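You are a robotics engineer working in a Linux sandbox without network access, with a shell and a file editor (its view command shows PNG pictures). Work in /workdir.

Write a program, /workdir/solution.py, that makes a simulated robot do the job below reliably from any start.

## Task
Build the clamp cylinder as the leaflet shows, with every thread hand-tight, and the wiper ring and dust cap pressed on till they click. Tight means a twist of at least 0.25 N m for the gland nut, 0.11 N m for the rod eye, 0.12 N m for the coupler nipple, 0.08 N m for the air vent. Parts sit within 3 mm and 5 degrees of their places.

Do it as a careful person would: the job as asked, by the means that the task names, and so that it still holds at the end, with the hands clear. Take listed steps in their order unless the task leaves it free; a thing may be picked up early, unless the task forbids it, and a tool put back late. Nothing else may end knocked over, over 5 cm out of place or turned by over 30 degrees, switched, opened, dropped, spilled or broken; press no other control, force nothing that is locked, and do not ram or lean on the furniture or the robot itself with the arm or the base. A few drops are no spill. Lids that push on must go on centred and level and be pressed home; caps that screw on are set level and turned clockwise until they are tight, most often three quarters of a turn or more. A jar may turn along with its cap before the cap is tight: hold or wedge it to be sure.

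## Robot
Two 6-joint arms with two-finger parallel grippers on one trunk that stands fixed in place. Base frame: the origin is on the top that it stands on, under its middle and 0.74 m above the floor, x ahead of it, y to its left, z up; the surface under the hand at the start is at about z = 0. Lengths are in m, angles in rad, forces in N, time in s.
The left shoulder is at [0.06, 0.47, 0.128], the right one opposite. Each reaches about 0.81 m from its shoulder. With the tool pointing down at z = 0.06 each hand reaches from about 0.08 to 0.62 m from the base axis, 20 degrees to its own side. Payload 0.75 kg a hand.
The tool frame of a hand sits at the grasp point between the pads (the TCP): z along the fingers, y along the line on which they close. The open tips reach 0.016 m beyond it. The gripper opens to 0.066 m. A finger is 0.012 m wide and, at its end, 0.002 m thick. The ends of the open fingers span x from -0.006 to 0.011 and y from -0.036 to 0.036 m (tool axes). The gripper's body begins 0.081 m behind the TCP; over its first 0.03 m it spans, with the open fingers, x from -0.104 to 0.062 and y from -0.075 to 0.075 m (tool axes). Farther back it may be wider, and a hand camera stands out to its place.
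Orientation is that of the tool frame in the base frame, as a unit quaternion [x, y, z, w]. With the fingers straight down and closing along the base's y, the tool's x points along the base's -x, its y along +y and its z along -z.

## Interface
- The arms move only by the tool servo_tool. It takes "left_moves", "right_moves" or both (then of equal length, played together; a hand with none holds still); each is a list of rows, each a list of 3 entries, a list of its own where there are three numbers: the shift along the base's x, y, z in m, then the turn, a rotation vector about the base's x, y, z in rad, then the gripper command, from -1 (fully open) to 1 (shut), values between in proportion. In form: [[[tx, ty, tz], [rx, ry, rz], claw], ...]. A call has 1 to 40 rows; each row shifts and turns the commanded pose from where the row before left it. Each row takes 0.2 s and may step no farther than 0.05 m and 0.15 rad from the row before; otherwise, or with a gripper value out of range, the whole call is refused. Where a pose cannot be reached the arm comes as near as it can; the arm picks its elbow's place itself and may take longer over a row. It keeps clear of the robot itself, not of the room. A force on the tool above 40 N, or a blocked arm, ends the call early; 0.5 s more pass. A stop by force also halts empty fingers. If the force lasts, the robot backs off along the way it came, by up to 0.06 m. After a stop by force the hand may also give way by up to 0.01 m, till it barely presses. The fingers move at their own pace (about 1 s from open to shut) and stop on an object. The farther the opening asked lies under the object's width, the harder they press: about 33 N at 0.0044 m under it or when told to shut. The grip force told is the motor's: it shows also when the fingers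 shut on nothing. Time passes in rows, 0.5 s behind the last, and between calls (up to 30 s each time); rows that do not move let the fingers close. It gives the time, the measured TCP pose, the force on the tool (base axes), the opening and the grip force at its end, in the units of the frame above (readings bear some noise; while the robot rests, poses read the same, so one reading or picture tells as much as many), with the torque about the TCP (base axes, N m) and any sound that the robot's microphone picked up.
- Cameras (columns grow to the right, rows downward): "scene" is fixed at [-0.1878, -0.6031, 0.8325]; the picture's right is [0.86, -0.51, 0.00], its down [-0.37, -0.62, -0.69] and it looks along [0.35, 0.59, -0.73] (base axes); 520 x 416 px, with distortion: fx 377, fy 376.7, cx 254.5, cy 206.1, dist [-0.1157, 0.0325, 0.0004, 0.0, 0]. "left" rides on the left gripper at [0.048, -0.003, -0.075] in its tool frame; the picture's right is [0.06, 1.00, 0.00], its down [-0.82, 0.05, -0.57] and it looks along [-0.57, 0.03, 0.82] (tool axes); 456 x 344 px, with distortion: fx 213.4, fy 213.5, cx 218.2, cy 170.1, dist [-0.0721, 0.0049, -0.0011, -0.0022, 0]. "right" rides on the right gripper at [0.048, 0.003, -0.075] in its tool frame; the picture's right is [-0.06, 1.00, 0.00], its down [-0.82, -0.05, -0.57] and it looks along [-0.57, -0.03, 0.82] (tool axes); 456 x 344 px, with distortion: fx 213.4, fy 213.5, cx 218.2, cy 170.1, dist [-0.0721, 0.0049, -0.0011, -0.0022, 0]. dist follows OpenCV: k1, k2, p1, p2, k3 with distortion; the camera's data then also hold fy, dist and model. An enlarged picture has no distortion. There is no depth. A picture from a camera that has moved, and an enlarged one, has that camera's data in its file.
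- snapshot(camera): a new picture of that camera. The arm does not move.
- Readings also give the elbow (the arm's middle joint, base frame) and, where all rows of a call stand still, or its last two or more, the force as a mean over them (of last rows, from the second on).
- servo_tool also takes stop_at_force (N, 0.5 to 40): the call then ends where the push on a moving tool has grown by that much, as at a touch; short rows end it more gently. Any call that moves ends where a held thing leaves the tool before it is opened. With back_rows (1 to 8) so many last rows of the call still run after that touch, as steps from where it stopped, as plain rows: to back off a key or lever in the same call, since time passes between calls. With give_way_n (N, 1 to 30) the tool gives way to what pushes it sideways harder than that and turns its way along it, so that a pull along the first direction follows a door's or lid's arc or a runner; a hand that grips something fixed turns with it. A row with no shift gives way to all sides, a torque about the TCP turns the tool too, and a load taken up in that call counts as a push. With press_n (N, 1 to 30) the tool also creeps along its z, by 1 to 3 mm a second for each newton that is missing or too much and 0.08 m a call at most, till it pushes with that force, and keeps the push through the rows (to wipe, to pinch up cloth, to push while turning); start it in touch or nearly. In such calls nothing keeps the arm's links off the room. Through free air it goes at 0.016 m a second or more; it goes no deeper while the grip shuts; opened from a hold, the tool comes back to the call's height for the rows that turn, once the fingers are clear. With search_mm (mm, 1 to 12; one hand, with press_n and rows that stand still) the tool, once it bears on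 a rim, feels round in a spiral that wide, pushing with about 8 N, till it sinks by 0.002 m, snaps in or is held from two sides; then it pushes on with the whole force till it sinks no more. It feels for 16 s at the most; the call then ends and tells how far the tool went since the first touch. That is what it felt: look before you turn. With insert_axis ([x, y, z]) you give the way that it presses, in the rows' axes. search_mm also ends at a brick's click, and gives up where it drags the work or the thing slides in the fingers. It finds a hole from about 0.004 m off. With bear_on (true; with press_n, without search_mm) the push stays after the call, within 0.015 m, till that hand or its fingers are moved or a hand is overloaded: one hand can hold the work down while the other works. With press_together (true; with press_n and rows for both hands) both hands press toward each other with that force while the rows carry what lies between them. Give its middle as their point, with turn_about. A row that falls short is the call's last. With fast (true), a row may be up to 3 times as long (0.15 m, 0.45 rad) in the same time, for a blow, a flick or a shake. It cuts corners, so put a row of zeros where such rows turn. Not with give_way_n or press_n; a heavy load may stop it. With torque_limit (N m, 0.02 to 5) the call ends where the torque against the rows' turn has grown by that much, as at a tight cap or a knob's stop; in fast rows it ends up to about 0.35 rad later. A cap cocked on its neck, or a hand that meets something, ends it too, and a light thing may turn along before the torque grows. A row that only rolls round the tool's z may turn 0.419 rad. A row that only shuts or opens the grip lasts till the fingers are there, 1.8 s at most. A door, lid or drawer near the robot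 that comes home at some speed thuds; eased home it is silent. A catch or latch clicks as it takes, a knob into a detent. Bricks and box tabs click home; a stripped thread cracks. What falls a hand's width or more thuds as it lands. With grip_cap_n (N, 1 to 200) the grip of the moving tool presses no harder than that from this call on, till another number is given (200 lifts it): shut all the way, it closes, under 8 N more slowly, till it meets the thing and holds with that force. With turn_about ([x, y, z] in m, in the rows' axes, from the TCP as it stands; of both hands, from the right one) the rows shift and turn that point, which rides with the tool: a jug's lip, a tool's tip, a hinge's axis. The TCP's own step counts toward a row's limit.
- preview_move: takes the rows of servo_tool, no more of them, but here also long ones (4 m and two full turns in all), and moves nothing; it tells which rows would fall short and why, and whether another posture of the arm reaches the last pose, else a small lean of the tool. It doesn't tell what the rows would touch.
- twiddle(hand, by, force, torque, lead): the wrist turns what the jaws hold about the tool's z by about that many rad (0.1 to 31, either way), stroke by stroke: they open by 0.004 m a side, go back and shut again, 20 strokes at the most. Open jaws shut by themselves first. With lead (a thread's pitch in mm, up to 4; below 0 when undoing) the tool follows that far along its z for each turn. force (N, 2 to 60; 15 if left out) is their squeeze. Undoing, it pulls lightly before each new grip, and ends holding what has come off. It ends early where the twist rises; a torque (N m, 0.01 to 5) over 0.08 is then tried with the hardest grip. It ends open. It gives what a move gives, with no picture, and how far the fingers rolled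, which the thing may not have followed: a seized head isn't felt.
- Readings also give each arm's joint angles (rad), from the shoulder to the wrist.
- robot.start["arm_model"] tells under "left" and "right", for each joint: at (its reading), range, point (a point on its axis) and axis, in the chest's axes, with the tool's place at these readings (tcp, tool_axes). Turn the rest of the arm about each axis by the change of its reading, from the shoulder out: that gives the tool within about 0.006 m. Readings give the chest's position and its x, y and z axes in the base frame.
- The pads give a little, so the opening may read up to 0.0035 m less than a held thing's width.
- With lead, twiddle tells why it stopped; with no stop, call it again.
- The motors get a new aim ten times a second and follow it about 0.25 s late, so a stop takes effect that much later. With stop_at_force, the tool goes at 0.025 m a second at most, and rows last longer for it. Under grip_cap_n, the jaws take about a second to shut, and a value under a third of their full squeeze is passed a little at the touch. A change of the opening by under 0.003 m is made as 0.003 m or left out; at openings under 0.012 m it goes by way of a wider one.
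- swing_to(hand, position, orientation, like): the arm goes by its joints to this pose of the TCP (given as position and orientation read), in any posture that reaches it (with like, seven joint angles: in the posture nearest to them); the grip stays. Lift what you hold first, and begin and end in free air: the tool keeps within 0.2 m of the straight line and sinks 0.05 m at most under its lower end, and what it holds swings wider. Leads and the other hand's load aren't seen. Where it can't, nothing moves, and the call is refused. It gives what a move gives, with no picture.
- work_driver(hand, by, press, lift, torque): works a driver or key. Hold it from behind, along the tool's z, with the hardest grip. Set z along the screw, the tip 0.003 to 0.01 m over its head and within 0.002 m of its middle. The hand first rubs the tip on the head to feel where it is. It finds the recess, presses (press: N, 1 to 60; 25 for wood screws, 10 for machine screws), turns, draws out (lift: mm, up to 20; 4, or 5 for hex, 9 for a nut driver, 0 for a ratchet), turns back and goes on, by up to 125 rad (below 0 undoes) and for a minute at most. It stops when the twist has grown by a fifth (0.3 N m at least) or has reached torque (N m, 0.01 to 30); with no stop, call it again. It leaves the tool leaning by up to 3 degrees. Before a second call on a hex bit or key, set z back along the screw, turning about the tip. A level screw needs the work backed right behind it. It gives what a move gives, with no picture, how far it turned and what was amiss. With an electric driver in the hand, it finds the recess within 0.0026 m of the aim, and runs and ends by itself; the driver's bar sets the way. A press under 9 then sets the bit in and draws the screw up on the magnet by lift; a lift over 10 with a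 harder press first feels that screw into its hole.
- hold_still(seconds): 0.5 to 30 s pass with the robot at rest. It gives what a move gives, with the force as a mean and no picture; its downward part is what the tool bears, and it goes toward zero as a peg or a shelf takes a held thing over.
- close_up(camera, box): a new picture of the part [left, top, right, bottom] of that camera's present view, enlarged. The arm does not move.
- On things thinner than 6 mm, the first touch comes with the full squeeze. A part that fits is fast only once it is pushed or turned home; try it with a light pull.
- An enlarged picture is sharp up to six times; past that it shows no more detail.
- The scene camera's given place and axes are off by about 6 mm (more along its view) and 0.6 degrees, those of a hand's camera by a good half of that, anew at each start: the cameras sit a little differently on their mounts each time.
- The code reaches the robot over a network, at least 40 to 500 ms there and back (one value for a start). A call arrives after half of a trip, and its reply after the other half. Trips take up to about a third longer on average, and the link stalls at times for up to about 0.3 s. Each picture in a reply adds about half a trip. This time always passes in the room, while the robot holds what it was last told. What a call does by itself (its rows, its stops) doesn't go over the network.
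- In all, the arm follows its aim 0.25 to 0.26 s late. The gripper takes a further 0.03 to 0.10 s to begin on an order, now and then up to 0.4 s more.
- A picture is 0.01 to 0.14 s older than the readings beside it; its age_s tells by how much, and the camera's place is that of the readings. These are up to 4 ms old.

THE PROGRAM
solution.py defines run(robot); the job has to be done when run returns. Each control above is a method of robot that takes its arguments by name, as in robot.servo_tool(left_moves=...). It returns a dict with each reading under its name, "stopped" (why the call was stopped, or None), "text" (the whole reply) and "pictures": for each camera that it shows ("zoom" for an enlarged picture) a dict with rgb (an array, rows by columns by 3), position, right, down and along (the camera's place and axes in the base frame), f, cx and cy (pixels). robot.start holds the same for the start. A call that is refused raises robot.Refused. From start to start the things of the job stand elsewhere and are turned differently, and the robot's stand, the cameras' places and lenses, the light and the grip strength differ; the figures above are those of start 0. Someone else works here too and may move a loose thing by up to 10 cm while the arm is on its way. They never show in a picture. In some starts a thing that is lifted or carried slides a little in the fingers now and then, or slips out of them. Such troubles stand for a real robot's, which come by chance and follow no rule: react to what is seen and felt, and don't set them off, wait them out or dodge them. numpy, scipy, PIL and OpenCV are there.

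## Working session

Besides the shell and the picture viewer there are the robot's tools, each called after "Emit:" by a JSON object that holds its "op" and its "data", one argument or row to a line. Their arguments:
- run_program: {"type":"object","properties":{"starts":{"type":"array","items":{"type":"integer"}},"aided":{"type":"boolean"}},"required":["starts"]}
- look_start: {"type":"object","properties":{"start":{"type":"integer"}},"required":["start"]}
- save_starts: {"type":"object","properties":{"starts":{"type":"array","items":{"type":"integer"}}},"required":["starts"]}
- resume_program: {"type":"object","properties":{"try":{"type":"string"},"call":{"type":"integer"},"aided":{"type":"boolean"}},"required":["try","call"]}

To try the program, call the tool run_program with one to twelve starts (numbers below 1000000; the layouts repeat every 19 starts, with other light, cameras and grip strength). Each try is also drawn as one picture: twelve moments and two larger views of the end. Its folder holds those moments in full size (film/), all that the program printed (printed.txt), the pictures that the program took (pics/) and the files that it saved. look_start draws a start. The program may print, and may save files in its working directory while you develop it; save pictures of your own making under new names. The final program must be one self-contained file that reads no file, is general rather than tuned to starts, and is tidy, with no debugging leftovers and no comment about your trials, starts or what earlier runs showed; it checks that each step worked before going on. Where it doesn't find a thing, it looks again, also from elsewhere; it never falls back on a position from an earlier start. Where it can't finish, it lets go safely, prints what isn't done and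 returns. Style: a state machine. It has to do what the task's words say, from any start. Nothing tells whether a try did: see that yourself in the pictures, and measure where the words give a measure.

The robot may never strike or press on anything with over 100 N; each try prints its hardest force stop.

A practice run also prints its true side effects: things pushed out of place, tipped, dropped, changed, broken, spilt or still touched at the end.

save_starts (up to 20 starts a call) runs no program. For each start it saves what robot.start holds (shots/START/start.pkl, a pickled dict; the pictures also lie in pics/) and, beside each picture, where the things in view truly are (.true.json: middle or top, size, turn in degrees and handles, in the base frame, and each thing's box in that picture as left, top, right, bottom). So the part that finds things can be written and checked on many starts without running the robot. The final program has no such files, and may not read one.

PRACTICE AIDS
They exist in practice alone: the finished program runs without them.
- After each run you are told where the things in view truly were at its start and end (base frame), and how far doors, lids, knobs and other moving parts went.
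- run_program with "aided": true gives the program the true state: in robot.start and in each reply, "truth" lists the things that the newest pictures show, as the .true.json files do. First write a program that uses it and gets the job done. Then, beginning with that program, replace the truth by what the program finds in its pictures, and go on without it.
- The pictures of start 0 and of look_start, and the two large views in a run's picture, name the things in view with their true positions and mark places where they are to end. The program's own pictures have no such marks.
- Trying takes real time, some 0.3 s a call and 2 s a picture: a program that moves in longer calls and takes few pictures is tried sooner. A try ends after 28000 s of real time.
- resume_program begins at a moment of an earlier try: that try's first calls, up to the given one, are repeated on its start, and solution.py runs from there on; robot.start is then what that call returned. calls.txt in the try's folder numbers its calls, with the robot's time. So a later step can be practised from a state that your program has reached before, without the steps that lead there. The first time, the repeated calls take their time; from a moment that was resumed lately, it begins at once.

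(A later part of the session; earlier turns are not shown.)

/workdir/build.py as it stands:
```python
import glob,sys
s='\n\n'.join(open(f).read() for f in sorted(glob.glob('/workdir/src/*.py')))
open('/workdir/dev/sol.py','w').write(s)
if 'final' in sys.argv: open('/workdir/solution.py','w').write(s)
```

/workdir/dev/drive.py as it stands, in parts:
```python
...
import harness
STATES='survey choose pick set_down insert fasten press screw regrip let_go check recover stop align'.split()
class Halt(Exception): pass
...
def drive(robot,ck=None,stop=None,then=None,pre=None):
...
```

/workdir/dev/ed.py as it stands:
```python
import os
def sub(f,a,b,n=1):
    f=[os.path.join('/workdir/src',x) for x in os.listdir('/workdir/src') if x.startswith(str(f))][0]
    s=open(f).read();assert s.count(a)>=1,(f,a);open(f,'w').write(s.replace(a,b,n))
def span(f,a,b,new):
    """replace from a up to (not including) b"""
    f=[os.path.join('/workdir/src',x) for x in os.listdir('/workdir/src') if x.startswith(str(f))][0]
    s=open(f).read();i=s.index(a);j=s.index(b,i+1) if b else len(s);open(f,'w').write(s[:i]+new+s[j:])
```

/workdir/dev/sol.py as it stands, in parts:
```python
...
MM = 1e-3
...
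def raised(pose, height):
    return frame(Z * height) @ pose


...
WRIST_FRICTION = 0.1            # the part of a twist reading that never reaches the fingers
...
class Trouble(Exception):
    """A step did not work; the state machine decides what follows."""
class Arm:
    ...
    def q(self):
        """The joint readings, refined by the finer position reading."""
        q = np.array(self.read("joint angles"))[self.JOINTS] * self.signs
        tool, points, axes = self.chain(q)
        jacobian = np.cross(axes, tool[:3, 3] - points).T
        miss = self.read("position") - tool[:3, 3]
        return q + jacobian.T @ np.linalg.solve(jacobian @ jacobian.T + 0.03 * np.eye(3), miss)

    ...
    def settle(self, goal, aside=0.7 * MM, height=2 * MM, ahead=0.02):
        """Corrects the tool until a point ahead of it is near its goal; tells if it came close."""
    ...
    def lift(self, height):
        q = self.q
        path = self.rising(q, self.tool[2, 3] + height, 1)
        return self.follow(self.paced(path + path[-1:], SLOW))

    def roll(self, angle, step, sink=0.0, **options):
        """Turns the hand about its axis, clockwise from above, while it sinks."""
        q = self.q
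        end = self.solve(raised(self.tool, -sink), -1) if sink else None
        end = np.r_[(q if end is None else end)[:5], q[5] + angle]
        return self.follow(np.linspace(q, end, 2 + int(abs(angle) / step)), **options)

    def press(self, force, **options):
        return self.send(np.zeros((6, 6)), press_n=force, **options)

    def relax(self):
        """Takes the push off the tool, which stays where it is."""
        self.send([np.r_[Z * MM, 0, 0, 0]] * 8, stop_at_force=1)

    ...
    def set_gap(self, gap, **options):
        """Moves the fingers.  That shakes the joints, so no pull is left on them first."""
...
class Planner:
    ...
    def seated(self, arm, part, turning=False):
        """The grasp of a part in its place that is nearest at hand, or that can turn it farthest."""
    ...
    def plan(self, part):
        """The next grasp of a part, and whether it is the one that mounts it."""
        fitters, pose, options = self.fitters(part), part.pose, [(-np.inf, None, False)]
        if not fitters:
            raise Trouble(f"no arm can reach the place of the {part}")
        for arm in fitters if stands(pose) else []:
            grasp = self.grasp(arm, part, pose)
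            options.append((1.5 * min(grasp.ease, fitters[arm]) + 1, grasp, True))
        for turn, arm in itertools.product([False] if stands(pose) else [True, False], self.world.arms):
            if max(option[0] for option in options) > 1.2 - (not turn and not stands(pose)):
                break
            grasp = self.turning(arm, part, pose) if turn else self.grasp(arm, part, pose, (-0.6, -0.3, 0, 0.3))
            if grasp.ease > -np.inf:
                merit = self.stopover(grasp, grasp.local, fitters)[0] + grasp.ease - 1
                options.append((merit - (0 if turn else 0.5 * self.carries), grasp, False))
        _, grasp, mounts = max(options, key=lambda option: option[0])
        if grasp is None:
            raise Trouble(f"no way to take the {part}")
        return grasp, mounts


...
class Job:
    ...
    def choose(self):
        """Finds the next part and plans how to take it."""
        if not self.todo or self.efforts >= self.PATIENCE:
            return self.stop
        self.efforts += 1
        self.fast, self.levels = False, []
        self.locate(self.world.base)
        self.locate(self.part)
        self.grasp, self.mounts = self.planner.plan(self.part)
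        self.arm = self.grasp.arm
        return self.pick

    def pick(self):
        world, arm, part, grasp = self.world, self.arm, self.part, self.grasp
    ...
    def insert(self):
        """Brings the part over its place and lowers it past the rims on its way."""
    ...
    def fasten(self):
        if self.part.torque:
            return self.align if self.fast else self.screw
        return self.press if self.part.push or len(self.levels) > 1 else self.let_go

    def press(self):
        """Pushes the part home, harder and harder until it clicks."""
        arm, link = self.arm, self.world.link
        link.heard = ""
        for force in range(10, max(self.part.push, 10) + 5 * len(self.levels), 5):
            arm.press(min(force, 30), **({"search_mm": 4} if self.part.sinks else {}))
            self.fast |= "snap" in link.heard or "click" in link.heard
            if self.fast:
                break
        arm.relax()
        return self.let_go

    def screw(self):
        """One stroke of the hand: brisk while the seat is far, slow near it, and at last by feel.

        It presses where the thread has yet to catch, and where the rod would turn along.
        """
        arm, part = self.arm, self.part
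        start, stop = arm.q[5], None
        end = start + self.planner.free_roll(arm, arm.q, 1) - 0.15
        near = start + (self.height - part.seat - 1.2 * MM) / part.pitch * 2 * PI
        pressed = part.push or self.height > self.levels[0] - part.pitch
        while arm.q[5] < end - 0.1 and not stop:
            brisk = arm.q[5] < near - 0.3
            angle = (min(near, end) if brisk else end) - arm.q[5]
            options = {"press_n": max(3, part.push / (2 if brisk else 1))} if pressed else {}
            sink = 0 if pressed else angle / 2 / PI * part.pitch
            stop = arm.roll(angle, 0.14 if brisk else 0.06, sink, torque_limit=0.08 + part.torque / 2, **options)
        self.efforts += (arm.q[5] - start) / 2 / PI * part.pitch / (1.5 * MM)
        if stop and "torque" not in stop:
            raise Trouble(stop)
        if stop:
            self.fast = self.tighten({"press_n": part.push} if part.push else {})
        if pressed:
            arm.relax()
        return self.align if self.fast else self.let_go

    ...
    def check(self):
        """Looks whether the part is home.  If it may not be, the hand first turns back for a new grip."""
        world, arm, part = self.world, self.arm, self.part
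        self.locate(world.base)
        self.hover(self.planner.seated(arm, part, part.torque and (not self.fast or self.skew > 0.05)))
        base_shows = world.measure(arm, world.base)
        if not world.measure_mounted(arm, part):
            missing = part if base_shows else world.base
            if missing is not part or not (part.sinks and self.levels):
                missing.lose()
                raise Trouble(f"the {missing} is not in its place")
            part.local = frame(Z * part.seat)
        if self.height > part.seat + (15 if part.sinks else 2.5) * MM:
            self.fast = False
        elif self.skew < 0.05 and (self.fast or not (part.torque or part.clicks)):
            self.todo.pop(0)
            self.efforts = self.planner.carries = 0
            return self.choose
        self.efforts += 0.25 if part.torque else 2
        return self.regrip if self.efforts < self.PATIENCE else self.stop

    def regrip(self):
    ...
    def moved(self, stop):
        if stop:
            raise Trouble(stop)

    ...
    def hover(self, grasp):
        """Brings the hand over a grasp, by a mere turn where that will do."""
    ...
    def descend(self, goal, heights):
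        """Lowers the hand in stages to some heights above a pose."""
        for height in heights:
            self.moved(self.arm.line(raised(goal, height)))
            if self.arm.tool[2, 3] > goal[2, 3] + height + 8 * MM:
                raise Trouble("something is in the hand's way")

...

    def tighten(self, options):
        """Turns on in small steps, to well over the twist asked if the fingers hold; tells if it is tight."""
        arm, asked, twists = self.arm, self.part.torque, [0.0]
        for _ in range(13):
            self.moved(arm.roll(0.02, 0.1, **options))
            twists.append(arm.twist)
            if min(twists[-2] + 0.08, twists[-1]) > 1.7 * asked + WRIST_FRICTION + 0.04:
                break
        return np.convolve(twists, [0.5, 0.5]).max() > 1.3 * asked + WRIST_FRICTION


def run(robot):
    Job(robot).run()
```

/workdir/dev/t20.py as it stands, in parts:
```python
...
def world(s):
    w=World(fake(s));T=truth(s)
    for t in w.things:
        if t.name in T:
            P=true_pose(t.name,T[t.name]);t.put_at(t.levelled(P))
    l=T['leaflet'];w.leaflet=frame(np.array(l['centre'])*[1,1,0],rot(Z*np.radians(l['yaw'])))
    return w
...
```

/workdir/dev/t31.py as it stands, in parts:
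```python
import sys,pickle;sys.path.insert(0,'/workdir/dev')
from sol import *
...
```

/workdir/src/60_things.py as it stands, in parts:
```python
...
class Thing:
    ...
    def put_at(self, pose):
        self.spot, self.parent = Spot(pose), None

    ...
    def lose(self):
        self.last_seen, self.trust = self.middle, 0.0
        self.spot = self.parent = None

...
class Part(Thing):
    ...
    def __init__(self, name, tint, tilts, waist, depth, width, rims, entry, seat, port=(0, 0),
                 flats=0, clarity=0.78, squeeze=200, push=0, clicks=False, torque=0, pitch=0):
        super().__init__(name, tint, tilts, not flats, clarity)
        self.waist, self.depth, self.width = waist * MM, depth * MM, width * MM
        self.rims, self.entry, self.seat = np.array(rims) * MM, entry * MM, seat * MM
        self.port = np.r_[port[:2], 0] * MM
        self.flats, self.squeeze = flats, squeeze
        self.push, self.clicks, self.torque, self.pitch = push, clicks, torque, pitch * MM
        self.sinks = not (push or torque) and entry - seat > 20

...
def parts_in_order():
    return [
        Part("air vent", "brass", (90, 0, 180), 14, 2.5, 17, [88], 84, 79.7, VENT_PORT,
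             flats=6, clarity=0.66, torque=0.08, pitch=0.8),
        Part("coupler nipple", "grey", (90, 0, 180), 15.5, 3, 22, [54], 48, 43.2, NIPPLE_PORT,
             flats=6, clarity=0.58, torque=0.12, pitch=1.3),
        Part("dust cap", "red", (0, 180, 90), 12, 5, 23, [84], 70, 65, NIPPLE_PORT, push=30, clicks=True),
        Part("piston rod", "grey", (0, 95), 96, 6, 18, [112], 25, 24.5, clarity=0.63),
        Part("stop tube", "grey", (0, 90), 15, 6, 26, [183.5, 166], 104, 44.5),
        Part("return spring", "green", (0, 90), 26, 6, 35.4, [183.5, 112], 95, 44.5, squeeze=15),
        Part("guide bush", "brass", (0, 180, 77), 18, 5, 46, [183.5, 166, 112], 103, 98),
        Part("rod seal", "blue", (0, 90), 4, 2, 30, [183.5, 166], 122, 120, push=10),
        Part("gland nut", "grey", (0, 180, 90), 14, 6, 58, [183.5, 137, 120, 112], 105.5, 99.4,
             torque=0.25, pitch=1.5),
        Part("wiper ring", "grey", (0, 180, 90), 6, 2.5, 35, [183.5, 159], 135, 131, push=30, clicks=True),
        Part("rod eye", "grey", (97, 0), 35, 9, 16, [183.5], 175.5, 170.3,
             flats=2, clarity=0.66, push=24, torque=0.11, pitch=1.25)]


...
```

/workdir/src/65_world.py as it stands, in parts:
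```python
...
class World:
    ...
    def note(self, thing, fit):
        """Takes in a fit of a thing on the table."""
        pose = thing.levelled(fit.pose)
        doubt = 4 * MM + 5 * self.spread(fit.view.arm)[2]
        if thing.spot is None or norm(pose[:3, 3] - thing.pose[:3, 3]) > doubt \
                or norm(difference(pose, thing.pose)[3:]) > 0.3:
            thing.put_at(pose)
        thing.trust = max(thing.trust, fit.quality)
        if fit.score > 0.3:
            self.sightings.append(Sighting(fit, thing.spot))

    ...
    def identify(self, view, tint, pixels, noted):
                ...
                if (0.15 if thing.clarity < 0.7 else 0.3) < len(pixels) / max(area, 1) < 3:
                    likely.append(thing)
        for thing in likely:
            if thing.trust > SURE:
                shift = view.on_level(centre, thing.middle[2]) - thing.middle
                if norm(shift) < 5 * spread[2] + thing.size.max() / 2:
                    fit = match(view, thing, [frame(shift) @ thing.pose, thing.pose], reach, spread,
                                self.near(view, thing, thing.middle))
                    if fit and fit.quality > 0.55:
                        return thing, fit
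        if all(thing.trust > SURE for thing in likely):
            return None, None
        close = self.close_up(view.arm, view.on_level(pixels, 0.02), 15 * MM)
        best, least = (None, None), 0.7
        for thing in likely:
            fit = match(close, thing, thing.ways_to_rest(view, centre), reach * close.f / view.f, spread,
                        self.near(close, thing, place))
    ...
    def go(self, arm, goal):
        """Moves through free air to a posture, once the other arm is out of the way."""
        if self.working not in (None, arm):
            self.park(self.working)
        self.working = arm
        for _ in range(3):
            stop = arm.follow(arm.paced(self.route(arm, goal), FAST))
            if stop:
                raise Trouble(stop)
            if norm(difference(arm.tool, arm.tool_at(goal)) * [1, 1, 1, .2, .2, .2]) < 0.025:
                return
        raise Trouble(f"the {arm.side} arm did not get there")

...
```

```bash
cd /workdir/dev; cat > /tmp/e3.py <<'E'
import sys; sys.path.insert(0,'/workdir/dev')
from ed import *
sub(65,'''            thing.put_at(pose)
        thing.trust = max(thing.trust, fit.quality)
''','''            thing.put_at(pose)
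            thing.trust = 0.0
        thing.trust = max(thing.trust, fit.quality)
''')
sub(65,'fit and fit.quality > 0.55:','fit and fit.quality > 0.62:')
E
python3 /tmp/e3.py; cat ../src/20_solids.py | sed -n 100,157p; python3 summ.py 043 cap 2>&1 | head -60
```

```text
def bore(radius, low, high, at=(0, 0, 0), turn=(0, 0, 0)):
    return Lathe([(radius, low), (radius, high)], at, turn, cut=True)


def within(shape, points):
    """Which points lie inside a shape, which is a list of solids."""
    inside = np.zeros(points.shape[:-1], bool)
    for solid in sorted(shape, key=lambda solid: solid.cut):
        near = ((points - solid.centre) ** 2).sum(-1) < (solid.radius + MM) ** 2
        if near.any():
            gap = solid.gap(points[near])
            if solid.cut:
                inside[near] &= gap > 0.1 * MM
            else:
                inside[near] |= gap < -0.1 * MM
    return inside


SIGHT_STEPS = np.cumsum(np.linspace(0.4, 5, 90)) * MM


def hidden(points, eye, bodies):
    """Which points the bodies, pairs of shape and pose, hide from the eye."""
    rays, lengths = unit(eye - points), norm(eye - points, axis=1)
    blocked = np.zeros(len(points), bool)
    for shape, pose in bodies:
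        centres = carry(pose, [solid.centre for solid in shape])[:, None] - points
        radii = np.array([solid.radius for solid in shape])[:, None]
        ahead = np.clip((centres * rays).sum(-1), 0, lengths)
        near = norm(centres - ahead[..., None] * rays, axis=-1) < radii
        which = np.flatnonzero(near.any(0) & ~blocked)
        if len(which):
            first = np.where(near, np.maximum(ahead - radii, 0), np.inf).min(0)[which]
            steps = np.minimum(first[:, None] + SIGHT_STEPS, lengths[which, None])
            probes = points[which, None] + rays[which, None] * steps[..., None]
            blocked[which] = within(shape, carry(inverse(pose), probes)).any(1)
    return blocked


def clearance(points, bodies, enough=0.03):
    """The least gap between the points and the bodies, up to enough."""
    least = enough
    for shape, pose in bodies:
        local = carry(inverse(pose), points)
        low, high = local.min(0), local.max(0)
        for solid in shape:
            off = norm(solid.centre - np.clip(solid.centre, low, high))
            if not solid.cut and off < solid.radius + least:
                least = min(least, solid.gap(local).min())
    return least


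def gaps(points, bodies):
    """The gap between each point and the nearest of the bodies."""
    return np.min([solid.gap(carry(inverse(pose), points))
                   for shape, pose in bodies for solid in shape if not solid.cut], axis=0)
043_start10
043_start3
  cap @402 P D P I m65.7(0.84) m65.9(0.84) m65.7(0.82) m65.7(0.84) m65.6(0.84) m65.7(0.84) m65.4(0.83) m65.5(0.84) snap? m65.8(0.84)
043_start4
  cap @394 P D P I snap20 m65.(0.81)
043_start9
```

```bash
cd /workdir/runs; grep -n -A28 "== press dust cap" 043_start3/dbg.txt | head -60 | cut -c1-200; echo; grep -n -B8 -A14 "== press dust cap" 043_start4/dbg.txt | cut -c1-200;  grep -n -A14 "== press wiper" 043_start4/dbg.txt | cut -c1-200; grep -h -o "heard.*" 043*/dbg.txt | sort | uniq -c
```

```text
621:== press dust cap call 441 t826 [126.5 155.7  69. ] tilt 0.2
622-   442 t828 servo l 6 {'press_n': 10} [129.2 151.   89.7] F 0 2 13 Tz -0.09 roll 0.058 gap 21.3 33   
623-   443 t830 servo l 6 {'press_n': 15} [129.3 150.9  89.6] F 0 5 19 Tz -0.06 roll 0.058 gap 21.3 33   
624-   444 t832 servo l 6 {'press_n': 20} [129.4 150.8  88.6] F -0 5 20 Tz -0.05 roll 0.058 gap 21.3 33   
625-   445 t834 servo l 6 {'press_n': 25} [129.9 148.8  82.9] F -1 5 25 Tz -0.09 roll 0.058 gap 21.3 33   
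626-   446 t836 servo l 6 {'press_n': 30} [129.9 148.8  82.8] F -1 7 32 Tz -0.09 roll 0.058 gap 21.3 33   
627-   447 t837 servo l 8 {'stop_at_force': 1} [130.  148.9  83.1] F -0 0 5 Tz 0.01 roll 0.058 gap 21.3 33 stopped in row 2 (left hand): the force on the tool changed by as much as was asked; the comm
628-== let_go dust cap call 447 t837 [127.6 152.7  58.9] tilt 1.0
629-   448 t839 servo l 2  [130.9 149.   83.4] F 1 -0 0 Tz 0.0 roll 0.058 gap 31.4 0   
630-   449 t841 servo l 6  [130.8 150.1 110.2] F 0 0 -3 Tz -0.04 roll 0.058 gap 31.4 0   
631-== check dust cap call 449 t841 [126.7 155.8  58.9] tilt 1.0
632-   zoom 450 cylinder body q0.72 e0.75 n224 [113.9  94.8  57.1] [ 0.1  0.1  0.5 -0.3  4.4  1.4]
633-   451 MOUNTED dust cap True e [0.84] n [175] [74.  -0.4 65.7] axis [   3.1   -1.  1000. ] change [ -0.   -0.4   6.8   9.9 -12.9  -0. ]
634-== regrip dust cap call 451 t841 [127.1 155.6  65.7] tilt 0.2
635-   452 t843 servo l 1  [129.7 149.  108.8] F 1 -1 2 Tz -0.07 roll 0.131 gap 31.4 0   
636-   453 t844 servo l 2  [128.7 150.6  93.9] F -1 -1 2 Tz -0.02 roll 0.141 gap 31.4 0   
637-   454 t845 servo l 1  [130.  150.2  89.5] F 0 -1 3 Tz -0.03 roll 0.141 gap 31.4 0   
638-     settled True [-1.2  0.2  3.7 -3.1  1.7  1.6] -> [ 0.1 -0.2 -0.6  0.3 -3.9 -1.7] in 1
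639-   455 t846 servo l 2 {'grip_cap_n': 200} [130.2 150.8  89. ] F -2 2 -0 Tz -0.05 roll 0.141 gap 21.6 33   
640-== fasten dust cap call 455 t846 [127.5 155.7  65.7] tilt 0.2
641:== press dust cap call 455 t846 [127.5 155.7  65.7] tilt 0.2
642-   456 t848 servo l 6 {'press_n': 10} [130.2 149.5  88.7] F -1 6 12 Tz -0.05 roll 0.141 gap 21.6 33   
643-   457 t850 servo l 6 {'press_n': 15} [130.2 149.4  88.6] F -2 6 18 Tz -0.04 roll 0.141 gap 21.6 33   
644-   458 t852 servo l 6 {'press_n': 20} [130.7 148.8  87. ] F -3 8 22 Tz -0.03 roll 0.141 gap 21.3 33   
645-   459 t854 servo l 6 {'press_n': 25} [131.1 147.   82.7] F -4 10 29 Tz -0.09 roll 0.141 gap 21.3 33   
646-   460 t856 servo l 6 {'press_n': 30} [131.1 146.9  82.6] F -1 9 32 Tz -0.09 roll 0.141 gap 21.3 33   
647-   461 t858 servo l 6 {'press_n': 30} [131.1 146.9  82.6] F -1 10 32 Tz -0.08 roll 0.141 gap 21.3 33   
648-   462 t860 servo l 8 {'stop_at_force': 1} [130.9 147.8  83.2] F 0 1 0 Tz 0.03 roll 0.141 gap 21.3 32 stopped in row 2 (left hand): the force on the tool changed by as much as was asked; the comma
649-== let_go dust cap call 462 t860 [128.3 152.6  59.9] tilt 1.1
650-   463 t861 servo l 2  [130.2 151.3  82.5] F -1 5 -1 Tz -0.02 roll 0.141 gap 31.1 0   
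651-   464 t863 servo l 6  [130.6 150.5 109. ] F 0 -0 -3 Tz 0.0 roll 0.141 gap 31.1 0   
652-== check dust cap call 464 t863 [126.7 155.7  59.9] tilt 1.1
653-   zoom 465 cylinder body q0.75 e0.75 n217 [113.8  94.8  57.1] [-0.   0.3  0.6  0.4  2.8 -1.2]
654-   466 MOUNTED dust cap True e [0.84] n [175] [74.3 -0.3 65.9] axis [   4.8   -2.1 1000. ] change [  0.3  -0.3   6.    9.  -12.4  -0.2]
655-== regrip dust cap call 466 t863 [127.2 155.9  65.9] tilt 0.3
656-   467 t865 servo l 1  [130.2 149.2 106.3] F 1 -5 1 Tz 0.0 roll 0.141 gap 31.1 0   
657-   468 t866 servo l 2  [129.1 151.3  98.2] F -1 -1 2 Tz 0.03 roll 0.14 gap 31.1 0   
658-   469 t867 servo l 1  [129.5 150.4  89.8] F -0 -0 2 Tz 0.08 roll 0.131 gap 31.1 0   
659-     settled True [-0.8  0.5  7.9 -4.6  1.5  5.3] -> [-0.4 -0.3 -0.4  2.1  2.7 -3.3] in 1
660-   470 t869 servo l 2 {'grip_cap_n': 200} [129.6 150.8  89.3] F 0 -1 1 Tz 0.03 roll 0.131 gap 21.3 34   
661-== fasten dust cap call 470 t869 [126.9 155.8  65.9] tilt 0.3
662:== press dust cap call 470 t869 [126.9 155.8  65.9] tilt 0.3
663-   471 t871 servo l 6 {'press_n': 10} [129.8 150.5  89.1] F -0 4 10 Tz 0.02 roll 0.131 gap 21.3 33   
664-   472 t873 servo l 6 {'press_n': 15} [129.8 150.4  88.9] F -1 7 18 Tz 0.03 roll 0.131 gap 21.3 33   
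665-   473 t875 servo l 6 {'press_n': 20} [129.8 150.   87.9] F -0 8 21 Tz 0.02 roll 0.131 gap 21.3 33   
666-   474 t877 servo l 6 {'press_n': 25} [130.6 148.   83. ] F -2 9 30 Tz 0.02 roll 0.131 gap 21.3 33   
667-   475 t879 servo l 6 {'press_n': 30} [130.6 148.   82.9] F -3 10 33 Tz 0.03 roll 0.131 gap 21.3 33   
668-   476 t880 servo l 6 {'press_n': 30} [130.7 148.   83. ] F -1 8 33 Tz 0.0 roll 0.131 gap 21.3 33   
669-   477 t882 servo l 6 {'press_n': 30} [130.7 148.   82.9] F -2 9 33 Tz -0.01 roll 0.131 gap 21.3 34   
670-   478 t884 servo l 8 {'stop_at_force': 1} [130.8 148.1  83.2] F -1 2 5 Tz 0.04 roll 0.131 gap 21.3 33 stopped in row 2 (left hand): the force on the tool changed by as much as was asked; the comm
671-== let_go dust cap call 478 t884 [128.2 152.4  59.5] tilt 1.8
672-   479 t886 servo l 2  [130.9 147.8  83.3] F -1 0 1 Tz 0.0 roll 0.131 gap 31.4 0   
673-   480 t888 servo l 6  [130.5 150.9 109. ] F 1 0 -4 Tz -0.01 roll 0.131 gap 31.4 0   
674-== check dust cap call 480 t888 [126.8 155.7  59.5] tilt 1.8
675-   zoom 481 cylinder body q0.72 e0.73 n221 [113.9  95.   57. ] [ 0.   0.4  0.5  0.2  3.5 -0.6]
676-   482 MOUNTED dust cap True e [0.82] n [176] [73.7 -0.3 65.7] axis [   3.5   -1.3 1000. ] change [ -0.3  -0.3   6.2  10.9 -27.2  -0.1]
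677-== regrip dust cap call 482 t888 [127.2 155.6  65.7] tilt 0.2
678-   483 t890 servo l 1  [130.5 150.  106.3] F -1 5 -1 Tz -0.03 roll 0.134 gap 31.4 0   
679-   484 t891 servo l 2  [130.6 146.9  97.8] F 1 -1 2 Tz -0.03 roll 0.138 gap 31.4 0   
680-   485 t892 servo l 1  [129.6 150.8  90.7] F -1 -2 2 Tz 0.04 roll 0.138 gap 31.4 0   

612-   427 t664 servo l 4  [ 64.8 124.1 108.9] F 1 0 2 Tz -0.01 roll 0.01 gap 21.8 28   
613-     lower to 88.0 True [ 0.5 -0.4 87.3]
614-     settled True [-0.3 -0.5 -0.7 -2.1  2.2  0. ] -> [-0.3 -0.5 -0.7 -2.1  2.2  0. ] in 0
615-   428 t666 servo l 3  [ 64.6 125.2 100.8] F 1 -0 2 Tz -0.01 roll 0.01 gap 21.8 28   
616-     lower to 79.0 True [-0.6 -0.4 79.2]
617-   429 t667 servo l 3  [ 65.1 124.3  90.8] F 0 -0 2 Tz -0.06 roll 0.012 gap 21.8 28   
618-     lower to 70.0 True [ 0.3  0.  69.2]
619-== fasten dust cap call 429 t667 [ 63.5 120.6  69.2] tilt 0.2
620:== press dust cap call 429 t667 [ 63.5 120.6  69.2] tilt 0.2
621-   430 t668 servo l 6 {'press_n': 10} [ 64.6 124.2  87.4] F -1 4 12 Tz -0.04 roll 0.012 gap 21.8 28   
622-   431 t670 servo l 6 {'press_n': 15} [ 64.5 124.1  87.3] F -1 4 17 Tz -0.08 roll 0.012 gap 21.8 28   
623-   432 t672 servo l 6 {'press_n': 20} [ 64.8 123.4  84. ] F -0 7 19 Tz -0.09 roll 0.012 gap 21.8 28  heard: snap 
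624-   433 t674 servo l 8 {'stop_at_force': 1} [ 64.7 123.4  83.9] F -0 -2 1 Tz 0.0 roll 0.012 gap 21.8 28 stopped in row 7 (left hand): the force on the tool changed by as much as was asked; the comm
625-== let_go dust cap call 433 t674 [ 63.1 119.3  62.4] tilt 0.7
626-   434 t675 servo l 2  [ 64.4 128.3  84.4] F 0 4 -0 Tz 0.01 roll 0.012 gap 30.8 0   
627-   435 t677 servo l 6  [ 64.2 126.6 110.1] F -1 -0 -3 Tz -0.01 roll 0.01 gap 30.8 0   
628-== check dust cap call 435 t677 [ 63.4 120.9  62.4] tilt 0.7
629-   437 MOUNTED dust cap True e [0.81] n [176] [74.4 -0.2 65. ] axis [   0.6   -5.5 1000. ] change [ 0.4 -0.2  2.7  4.4 12.  -0.1]
630-== choose piston rod call 437 t677 [310.   97.2   0. ] tilt 0.0
631-   plan left yaw 5.24 lean 0 turn 0.0 ease 1.00 gap 37.9 mounts True cpu 0.2
632-== pick piston rod call 437 t677 [310.   97.2   0. ] tilt 0.0
633-   438 t682 servo l 15  [311.2 100.9 187.3] F 1 -1 1 Tz -0.02 roll -0.037 gap 37.7 0   
634-   zoom 439 piston rod q0.66 e0.72 n288 [310.6  97.6  80.1] [ 1.   0.3  0.3 -0.6 -4.8 -0.6]
1051:== press wiper ring call 715 t1073 [ 51.6 193.9 135.1] tilt 0.3
1052-   716 t1075 servo l 6 {'press_n': 10} [ 52.5 198.7 147.4] F -0 1 12 Tz -0.05 roll 0.058 gap 34.2 28  heard: snap 
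1053-   717 t1076 servo l 8 {'stop_at_force': 1} [ 52.4 198.6 147.5] F -2 -0 -4 Tz -0.01 roll 0.058 gap 34.2 28 stopped in row 4 (left hand): the force on the tool changed by as much as was asked; the
1054-== let_go wiper ring call 717 t1076 [ 51.4 193.9 131.5] tilt 0.3
1055-   718 t1077 servo l 2  [ 52.6 201.6 147.4] F 0 1 -0 Tz 0.08 roll 0.058 gap 43.2 0   
1056-   719 t1079 servo l 6  [ 52.6 200.7 174.9] F -0 -0 -2 Tz 0.0 roll 0.058 gap 43.2 0   
1057-== check wiper ring call 719 t1079 [ 52.  194.2 131.5] tilt 0.3
1058-   zoom 720 cylinder body q0.90 e0.85 n118 [ 53.5 183.   56.9] [-0.   0.1  0.4  0.9 -5.4  0.7]
1059-   721 MOUNTED wiper ring True e [0.7] n [141] [  0.2  -0.7 131.8] axis [   5.6   -3.8 1000. ] change [ 0.2 -0.7  0.2  2.1 10.7 -0. ]
1060-== choose rod eye call 721 t1079 [ 155.  -351.7   14.1] tilt 97.0
1061-   plan right yaw 1.34 lean -0.3 turn 0.0 ease 0.34 gap 66.0 mounts False cpu 2.1
1062-== pick rod eye call 721 t1079 [ 155.  -351.7   14.1] tilt 97.0
1063-   722 t1086 servo l 17  [307.1 470.  309.7] F 0 -2 -2 Tz 0.07 roll 0.033 gap 43.2 0   
1064-   723 t1090 servo r 15  [ 120.9 -338.2   53.9] F 1 1 2 Tz -0.08 roll -0.204 gap 66.0 0   
1065-   zoom 724 rod eye q0.61 e0.51 n355 [ 129.6 -345.9   12.8] [ -0.4  -0.3   1.7   1.4   4.7 -11.6]
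      3 heard: snap 
```

```bash
cd /workdir/runs; grep -n -B14 -A22 "heard: snap" 043_start3/dbg.txt | cut -c1-220; cat 043_start3/printed.txt | tail -5; cat ../dev/summ.py
```

```text
817-   589 t1056 servo l 6 {'press_n': 15} [129.8 150.4  88.3] F -2 6 18 Tz 0.0 roll 0.136 gap 21.3 33   
818-   590 t1058 servo l 6 {'press_n': 20} [129.8 150.1  87.5] F -1 8 21 Tz 0.03 roll 0.136 gap 21.3 33   
819-   591 t1060 servo l 6 {'press_n': 25} [130.4 148.1  83. ] F -2 11 28 Tz 0.02 roll 0.134 gap 21.3 33   
820-   592 t1062 servo l 6 {'press_n': 30} [130.4 148.   82.9] F -2 13 35 Tz 0.0 roll 0.134 gap 21.3 33   
821-   593 t1064 servo l 6 {'press_n': 30} [130.5 148.   82.9] F -2 13 32 Tz -0.01 roll 0.134 gap 21.3 33   
822-   594 t1066 servo l 6 {'press_n': 30} [130.5 148.   82.9] F -1 13 34 Tz -0.01 roll 0.134 gap 21.3 33   
823-   595 t1068 servo l 6 {'press_n': 30} [130.5 148.   82.9] F -2 12 32 Tz 0.01 roll 0.134 gap 21.3 33   
824-   596 t1070 servo l 6 {'press_n': 30} [130.5 148.   82.9] F -2 13 33 Tz -0.02 roll 0.134 gap 21.3 33   
825-   597 t1072 servo l 6 {'press_n': 30} [130.5 148.   82.9] F -2 12 33 Tz 0.02 roll 0.134 gap 21.3 33   
826-   598 t1074 servo l 6 {'press_n': 30} [130.5 148.   82.9] F -3 12 33 Tz 0.01 roll 0.134 gap 21.3 34   
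827-   599 t1076 servo l 6 {'press_n': 30} [130.5 148.   82.9] F -2 12 32 Tz 0.0 roll 0.134 gap 21.3 33   
828-   600 t1078 servo l 6 {'press_n': 30} [130.5 148.   82.9] F -2 13 33 Tz 0.0 roll 0.134 gap 21.3 33   
829-   601 t1080 servo l 8 {'stop_at_force': 1} [130.6 148.1  83.2] F 0 0 6 Tz 0.02 roll 0.136 gap 21.3 33 stopped in row 2 (left hand): the force on the tool changed by as much as was asked; the commanded pose now lies 
830-== let_go dust cap call 601 t1080 [128.1 152.4  59.7] tilt 1.7
831:   602 t1081 servo l 2  [130.8 147.8  83.4] F -0 -0 2 Tz 0.0 roll 0.136 gap 31.4 0  heard: snap 
832-   603 t1083 servo l 6  [131.1 148.5 109.2] F -0 -0 -3 Tz 0.03 roll 0.14 gap 31.4 0   
833-== check dust cap call 603 t1083 [126.9 155.8  59.7] tilt 1.7
834-   zoom 604 cylinder body q0.73 e0.74 n218 [113.8  94.5  56.9] [-0.1 -0.1  0.4  0.   2.4 -0.7]
835-   605 MOUNTED dust cap True e [0.84] n [175] [73.8 -0.1 65.8] axis [   3.4   -0.7 1000. ] change [ -0.2  -0.1   6.1   9.5 -24.2  -0.1]
836-== stop dust cap call 605 t1083 [127.  155.3  65.8] tilt 0.2
837-   606 t1089 servo l 16  [314.8 469.6 310.3] F 0 0 -4 Tz 0.03 roll 0.002 gap 31.4 0   
pick: the coupler nipple is not where it was
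pick: the coupler nipple is not where it was
Not done: dust cap, piston rod, stop tube, return spring, guide bush, rod seal, gland nut, wiper ring, rod eye
import sys,re,glob
def summ(d,only=None):
    L=open(d+'/dbg.txt').read().split('\n');out={};cur=None;st=''
    for i,l in enumerate(L):
        m=re.match(r'== (\w+) (.*) call (\d+) t(\d+)',l)
        if m:
            st,cur=m[1],m[2].split()[-1];o=out.setdefault(cur,[f'@{m[3]}'])
            if st in('pick','set_down','insert','recover','align'): o.append({'pick':'P','set_down':'D','insert':'I','recover':'REC','align':'A'}[st])
            continue
        if cur is None: continue
        if l.startswith('!!'): o.append('!'+l[11:70].replace('stopped in row','r'))
        elif l.startswith('UNDO'): o.append('UNDO')
        elif 'MOUNTED' in l:
            m=re.search(r'(True|False) e \[(.*?)\] n .*?\] \[(.*?)\]',l);e=[float(x) for x in m[2].split(',')] or [0]
            o.append(f"m{m[3].split()[2]}({max(e):.2f})"[:].replace('0.','.',0)+('' if m[1]=='True' else 'X'))
        elif 'HELD' in l and 'False' in l: o.append('heldX')
        elif 'search_mm' in l: o.append('S')
        elif 'snap' in l: o.append('snap'+re.search(r"press_n': (\d+)",l)[1] if 'press_n' in l else 'snap?')
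        elif 'crack' in l or 'thud' in l: o.append('<'+l.split('heard')[1][:12]+'>')
        elif 'torque grew' in l: o.append('T')
        elif st=='screw' and re.search(r'servo \w 1 ',l) and 'torque_limit' not in l: o.append(re.search(r'Tz (\S+)',l)[1])
        elif 'settled False' in l: o.append('sX')
        if 'out of reach' in l: o.append('oor')
    for k,v in out.items():
        if not only or k in only: print(' ',k,' '.join(v))
for r in sys.argv[1].split(','):
    for d in sorted(glob.glob(f'/workdir/runs/{r}*')):
        print(d[14:]);summ(d,sys.argv[2:])
```

```bash
cd /workdir/runs; ls 043_start3 | grep -v -E "^(v_|ck_)" ; ls 043_start3/pics | tail -3; cd ../dev; python3 summ.py 043 nipple vent; grep -rh "heard" ../runs/0[34]*/dbg.txt | sed 's/.*servo . [0-9]* \(\({[^}]*}\)\?\).*heard/\1 heard/' | sort | uniq -c | sort -rn | head -20
```

```text
calls.txt
dbg.txt
film
film.png
fits.pkl
log.pkl
pics
printed.txt
solution.py
656_zoom.png
657_zoom.json
657_zoom.png
043_start10
  vent @0 !choose no way to take the air vent REC !choose no way to take the air vent REC !choose no way to take the air vent REC !choose no way to take the air vent REC !choose no way to take the air vent REC !choose no way to take the air vent REC !choose no way to take the air vent REC !choose no way to take the air vent REC !choose no way to take the air vent REC !choose no way to take the air vent REC
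043_start3
  vent @0 P D P I S m83.8(0.68) m83.(0.71) m82.1(0.73) m81.2(0.70) m80.3(0.77) m79.8(0.72) T 0.12 0.43 0.49 0.25 0.03 0.03 -0.08 -0.09 -0.21 -0.19 -0.21 -0.25 -0.23 -0.22 -0.24 -0.24 -0.27 -0.25 -0.28 UNDO 0.24 0.22 0.17 0.31 0.42 A m79.5(0.67)
  nipple @214 P D P !pick the coupler nipple is not where it was REC P !pick the coupler nipple is not where it was REC P D P I m48.4(0.66) m47.8(0.68) m47.(0.67) m46.4(0.67) m45.6(0.67) m44.8(0.65) m44.3(0.64) m43.6(0.65) T 0.17 0.49 0.6 0.34 0.19 0.06 -0.08 -0.13 -0.17 -0.26 -0.27 -0.29 -0.28 -0.27 -0.27 -0.29 -0.32 -0.27 -0.28 UNDO 0.22 0.3 0.27 0.41 A m43.2(0.64)
043_start4
  vent @0 P D P I m82.6(0.75) m81.7(0.71) m80.8(0.69) m80.1(0.70) T 0.38 0.44 0.19 -0.02 0.01 0.0 -0.09 -0.09 -0.17 -0.19 -0.23 -0.23 -0.22 -0.23 -0.25 -0.29 -0.26 UNDO 0.19 0.26 0.25 0.37 A m79.4(0.79)
  nipple @178 P oor D P D P I m48.2(0.71) m47.6(0.71) m47.(0.70) m46.4(0.68) m46.(0.69) m45.5(0.69) m45.2(0.70) m44.4(0.65) m44.2(0.67) m43.6(0.69) m43.3(0.66) T 0.2 0.23 0.23 0.26 0.27 0.28 0.34 0.33 0.3 0.32 0.32 0.34 0.45 0.19 -0.12 -0.19 -0.25 -0.29 -0.31 -0.33 -0.3 -0.29 -0.32 -0.32 -0.33 -0.31 -0.3 -0.28 -0.3 UNDO 0.35 0.26 0.3 0.32 0.36 A m43.(0.75)
043_start9
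  vent @0 P D P D P I m82.2(0.75) m81.3(0.73) m80.3(0.72) m79.5(0.71) T 0.36 0.48 0.01 -0.03 -0.08 -0.13 -0.17 -0.2 -0.2 -0.23 -0.21 -0.21 -0.2 -0.19 -0.21 -0.18 -0.25 UNDO 0.18 0.21 0.2 0.34 A m79.2(0.71)
  nipple @211 P D P D P D P D P D P D !set_down the coupler nipple is not where it was REC P D P D P D P D P D P D P D P D P D P D P D P D P D
      3 {'press_n': 20} heard: snap 
      2 {'press_n': 15} heard: snap 
      2 {'press_n': 10} heard: snap 
      1 {'press_n': 26} heard': 'snap'}
      1 {'press_n': 15.0} heard': 'snap'}
      1  heard: snap 
```

```bash
cd /workdir/runs; n=$(grep -n "== insert rod eye" 043_start4/dbg.txt | head -1 | cut -d: -f1); tail -n +$n 043_start4/dbg.txt | grep -E "press_n|MOUNTED|TROUBLE|UNDO|align|torque_limit" | sed "s/'torque_limit'/tl/; s/'press_n'/p/; s/ gap .* stopped/ stopped/; s/e \[.*\] n \[[0-9, ]*\]//" | cut -c1-150
```

```text
   780 t1185 servo l 40 {tl: 0.135, p: 12.0} [ 51.9 199.2 212.1] F -2 4 12 Tz 0.07 roll -2.662 gap 15.8 28   
   781 t1186 servo l 1 {tl: 0.135, p: 12.0} [ 52.  199.1 212.1] F -1 2 13 Tz 0.07 roll -2.796 gap 15.8 28   
   787 MOUNTED rod eye True  [ -0.1  -1.  175.1] axis [   0.9   -4.6 1000. ] change [-0.1 -1.   0.8  9.2  6.7 -1.2]
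   792 t1202 servo l 23 {tl: 0.135, p: 12.0} [ 51.5 199.4 211.8] F 0 8 12 Tz 0.09 roll -2.793 gap 15.8 28   
   798 MOUNTED rod eye True  [  0.5  -1.  174.5] axis [   1.4   -5.  1000. ] change [ 0.5 -1.   0.8  7.5  7.7  1.2]
   803 t1220 servo l 23 {tl: 0.135, p: 12.0} [ 51.7 198.7 211.9] F 0 3 13 Tz 0.08 roll -2.789 gap 15.8 28   
   809 MOUNTED rod eye True  [  0.   -1.2 173.9] axis [   0.3   -6.1 1000. ] change [ 0.  -1.2  1.3 17.9 18.8 -1.3]
   814 t1237 servo l 23 {tl: 0.135, p: 12.0} [ 51.5 199.8 212.1] F 0 5 15 Tz 0.07 roll -2.789 gap 15.8 28   
   820 MOUNTED rod eye True  [ -0.8  -0.8 173.2] axis [   0.2   -6.2 1000. ] change [-0.8 -0.8  0.8 19.5 21.7 -8.5]
   825 t1253 servo l 23 {tl: 0.135, p: 12.0} [ 52.1 198.4 210.3] F -1 3 13 Tz 0.1 roll -2.803 gap 15.8 28   
   831 MOUNTED rod eye True  [ -0.5  -0.3 172.5] axis [  -0.4   -6.1 1000. ] change [-0.5 -0.3  0.7 14.3  4.7  0.7]
   838 t1271 servo l 23 {tl: 0.135, p: 12.0} [ 51.4 199.8 211.6] F 0 7 12 Tz 0.11 roll -2.789 gap 15.8 28   
   844 MOUNTED rod eye True  [ -0.4  -0.9 171.5] axis [  -0.    -5.7 1000. ] change [ -0.4  -0.9   0.8  16.4  31.5 -14.3]
   849 t1292 servo l 40 {tl: 0.135, p: 24.0} [ 49.8 199.5 205.6] F -1 11 29 Tz 0.15 roll -2.021 gap 16.0 28   
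   850 t1294 servo l 13 {tl: 0.135, p: 24.0} [ 50.8 200.6 205.6] F -0 -1 3 Tz -0.1 roll -2.618 stopped in row 12 (left hand): the force on the tool pa
!! TROUBLE screw stopped in row 12 (left hand): the force on the tool passed its limit at 40 N (the readings are from after the stop); the commanded p
   855 MOUNTED rod eye True  [ -0.5  -0.8 170.7] axis [  -0.6   -5.5 1000. ] change [ -0.5  -0.8   3.4  17.7  29.8 -10.9]
   860 t1310 servo l 40 {tl: 0.135, p: 24.0} [ 51.6 196.2 205.4] F -0 -1 3 Tz -0.13 roll -0.098 stopped in row 11 (left hand): the torque grew by the 
   861 t1311 servo l 1 {p: 24} [ 51.7 196.2 205.4] F 0 2 11 Tz 0.09 roll -0.098 gap 15.8 28   
   862 t1311 servo l 1 {p: 24} [ 51.7 196.4 205.3] F 0 6 21 Tz 0.27 roll -0.113 gap 16.0 28   
   863 t1312 servo l 1 {p: 24} [ 51.6 196.5 205.3] F -0 8 25 Tz 0.32 roll -0.131 gap 16.0 28   
   864 t1313 servo l 1 {p: 24} [ 51.5 196.5 205.3] F -1 8 27 Tz 0.3 roll -0.15 gap 15.8 28   
   865 t1314 servo l 1 {p: 24} [ 51.5 196.5 205.2] F 0 8 27 Tz 0.26 roll -0.168 gap 16.0 28   
   866 t1314 servo l 1 {p: 24} [ 51.4 196.5 205.2] F 0 11 24 Tz 0.26 roll -0.187 gap 15.8 28   
   867 t1315 servo l 1 {p: 24} [ 51.3 196.5 205.2] F 0 9 26 Tz 0.26 roll -0.202 gap 16.0 28   
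   868 t1316 servo l 1 {p: 24} [ 51.2 196.5 205.2] F -0 11 27 Tz 0.3 roll -0.23 gap 16.0 28   
   869 t1317 servo l 1 {p: 24} [ 51.2 196.5 205.2] F -0 9 27 Tz 0.29 roll -0.248 gap 16.0 28   
   870 t1318 servo l 1 {p: 24} [ 51.2 196.5 205.2] F -0 10 27 Tz 0.36 roll -0.265 gap 16.0 28   
   871 t1318 servo l 1 {p: 24} [ 51.2 196.5 205.2] F -1 9 25 Tz 0.19 roll -0.265 gap 16.0 28   
   872 t1319 servo l 1 {p: 24} [ 51.2 196.5 205.2] F 1 9 25 Tz -0.13 roll -0.265 gap 16.0 28   
   873 t1320 servo l 1 {p: 24} [ 51.2 196.5 205.2] F 1 9 25 Tz -0.24 roll -0.26 gap 16.0 28   
   874 t1321 servo l 1 {p: 24} [ 51.2 196.5 205.2] F 0 9 26 Tz -0.26 roll -0.244 gap 15.8 28   
   875 t1321 servo l 1 {p: 24} [ 51.3 196.4 205.2] F 0 10 28 Tz -0.26 roll -0.23 gap 15.8 28   
   876 t1322 servo l 1 {p: 24} [ 51.3 196.4 205.2] F 1 7 27 Tz -0.31 roll -0.22 gap 15.8 28   
   877 t1323 servo l 1 {p: 24} [ 51.3 196.4 205.2] F 2 8 27 Tz -0.29 roll -0.208 gap 15.8 28   
   878 t1324 servo l 1 {p: 24} [ 51.3 196.4 205.2] F 2 7 26 Tz -0.28 roll -0.195 gap 15.8 28   
   879 t1325 servo l 1 {p: 24} [ 51.3 196.4 205.2] F 1 10 24 Tz -0.31 roll -0.183 gap 15.8 28   
   880 t1325 servo l 1 {p: 24} [ 51.4 196.3 205.2] F -0 7 29 Tz -0.31 roll -0.178 gap 15.8 28   
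   881 t1326 servo l 1 {p: 24} [ 51.4 196.3 205.2] F 1 8 27 Tz -0.23 roll -0.157 gap 15.8 28   
   882 t1327 servo l 1 {p: 24} [ 51.5 196.3 205.2] F 0 9 25 Tz -0.3 roll -0.154 gap 15.8 28   
   883 t1328 servo l 1 {p: 24} [ 51.5 196.3 205.2] F 1 9 27 Tz -0.32 roll -0.138 gap 15.8 28   
   884 t1328 servo l 1 {p: 24} [ 51.6 196.3 205.2] F 1 9 25 Tz -0.27 roll -0.127 gap 15.8 28   
   885 t1329 servo l 1 {p: 24} [ 51.6 196.3 205.2] F 1 11 25 Tz -0.28 roll -0.115 gap 15.8 28   
   886 t1330 servo l 1 {p: 24} [ 51.7 196.3 205.2] F 1 10 24 Tz -0.31 roll -0.103 gap 15.8 28   
UNDO rod eye 0.19@0 -0.13@0 -0.24@-5 -0.26@-21 -0.26@-35 -0.31@-45 -0.29@-57 -0.28@-70 -0.31@-82 -0.31@-87 -0.23@-108 -0.30@-111 -0.32@-127 -0.27@-138
   887 t1331 servo l 2 {p: 24} [ 51.5 196.2 205.2] F 0 10 29 Tz 0.29 roll -0.152 gap 16.0 28   
   888 t1332 servo l 1 {p: 24} [ 51.4 196.2 205.2] F -1 9 28 Tz 0.25 roll -0.176 gap 16.0 28   
   889 t1332 servo l 1 {p: 24} [ 51.3 196.2 205.2] F -1 9 26 Tz 0.28 roll -0.192 gap 16.0 28   
   890 t1333 servo l 1 {p: 24} [ 51.2 196.2 205.2] F 0 10 28 Tz 0.27 roll -0.213 gap 16.0 28   
   891 t1334 servo l 1 {p: 24} [ 51.1 196.2 205.2] F -0 9 28 Tz 0.28 roll -0.236 gap 16.0 28   
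   892 t1335 servo l 1 {p: 24} [ 51.1 196.2 205.2] F 0 10 27 Tz 0.28 roll -0.248 gap 16.0 29   
   893 t1336 servo l 1 {p: 24} [ 51.1 196.2 205.2] F -1 10 24 Tz 0.33 roll -0.267 gap 16.0 28   
== align rod eye call 894 t1337 [ 50.3 189.1 165.5] tilt 4.8
   899 MOUNTED rod eye True  [  0.4  -0.7 170.8] axis [  -0.9   -3.3 1000. ] change [ 0.4 -0.7  5.  29.5 58.2 11.8]
```

```bash
cd /workdir/dev; cat > /tmp/e4.py <<'E'
import sys; sys.path.insert(0,'/workdir/dev')
from ed import *
span(80,'''    def press(self):''','''    def screw(self):''','''    def press(self):
        """Pushes the held part home, as hard as the fingers hold it.  One in the barrel is wriggled."""
        options = {"search_mm": 4} if self.part.sinks else {}
        self.push(20 if self.part.clicks else min(5 + 5 * len(self.levels), 25), **options)
        return self.let_go

    def tamp(self):
        """Pushes a part that has not clicked yet from above, with the finger tips."""
        arm, part = self.arm, self.part
        grasp = self.planner.seated(arm, part)
        top = raised(grasp.tool, part.size[2] - part.waist + part.depth)
        self.hover(grasp)
        arm.set_gap(part.width - 11.5 * MM)
        self.descend(top, [5 * MM])
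        if not arm.settle(raised(top, 3 * MM), MM):
            raise Trouble(f"the hand cannot get at the {part}")
        self.push(30)
        self.world.base.put_at(self.world.base.pose)
        self.moved(arm.lift(15 * MM))
        arm.set_gap(part.width + 8 * MM)
        return self.check

''')
span(80,'''            options = {"press_n": max(3''','''            sink = 0 if pressed''','''            options = {"press_n": max(3, part.push * (0.5 if brisk else 0.8))} if pressed else {}
''')
sub(80,'''        if stop:
            self.fast = self.tighten({"press_n": part.push} if part.push else {})
''','''        if stop or part.push and arm.q[5] > near:
            self.fast = self.tighten()
''')
sub(80,'''        return self.regrip if self.efforts < self.PATIENCE else self.stop
''','''        if self.efforts >= self.PATIENCE:
            return self.stop
        return self.tamp if part.clicks and self.height < part.entry + 2 * MM else self.regrip
''')
span(80,'''    def tighten(self, options):''','''def run(robot)''','''    def push(self, most, **options):
        """Pushes harder and harder, up to some force or until it clicks."""
        link = self.world.link
        link.heard = ""
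        for force in range(10, most + 1, 5):
            stop = self.arm.press(force, **options)
            self.fast = "snap" in link.heard or "click" in link.heard
            if self.fast or stop and not options:
                break
        self.arm.relax()

    def tighten(self):
        """Turns on in small steps, to well over the twist asked if the fingers hold; tells if it is tight."""
        arm, part, twists = self.arm, self.part, [0.0]
        for push in np.linspace(1, 1.4, 13) * part.push:
            if arm.roll(0.02, 0.1, **({"press_n": push} if push else {})):
                break
            twists.append(arm.twist)
            if min(twists[-2] + 0.08, twists[-1]) > 1.7 * part.torque + WRIST_FRICTION + 0.04:
                break
        return np.convolve(twists, [0.5, 0.5]).max() > 1.3 * part.torque + WRIST_FRICTION


''')
sub(80,'''        return self.press if self.part.push or len(self.levels) > 1 else self.let_go
''','''        return self.press if self.part.push or self.part.clicks or len(self.levels) > 1 else self.let_go
''')
sub(60,'push=24','push=20')
sub(60,'push=30, clicks=True','clicks=True',2)
sub(60,'self.sinks = not (push or torque) and entry - seat > 20','self.sinks = entry - seat > 20')
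sub(80,'''        self.grasp, self.mounts = self.planner.plan(self.part)
''','''        self.grasp, self.mounts = self.planner.plan(self.part)
        if self.grasp is None:
            self.part.lose()
            raise Trouble(f"no way to take the {self.part}")
''')
sub(70,'''        _, grasp, mounts = max(options, key=lambda option: option[0])
        if grasp is None:
            raise Trouble(f"no way to take the {part}")
        return grasp, mounts''','''        return max(options, key=lambda option: option[0])[1:]''')
sub(70,'The next grasp of a part, and whether','The next grasp of a part, if there is any, and whether')
E
python3 /tmp/e4.py; cd ..; python3 build.py; sed -i "s/recover stop align/recover stop align tamp/" dev/drive.py; sed -i "s/'recover','align'): o.append({/'recover','align','tamp'): o.append({'tamp':'TAMP',/" dev/summ.py
cat > solution.py <<'E'
import sys; sys.path.insert(0,'/workdir/dev')
from drive import *
def run(robot):
    drive(robot)
E
cd dev; python3 -c "import drive"; grep -n "sinks" ../src/*.py | cut -c1-170
```

```text
../src/40_arm.py:255:        """Turns the hand about its axis, clockwise from above, while it sinks."""
../src/60_things.py:89:        self.sinks = entry - seat > 20
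../src/70_plan.py:117:        place = place + Z * part.sinks * max(0, BARREL_TOP + MM + part.depth - part.waist - place[2])
../src/80_job.py:142:        options = {"search_mm": 4} if self.part.sinks else {}
../src/80_job.py:210:            if missing is not part or not (part.sinks and self.levels):
../src/80_job.py:214:        if self.height > part.seat + (15 if part.sinks else 2.5) * MM:
```

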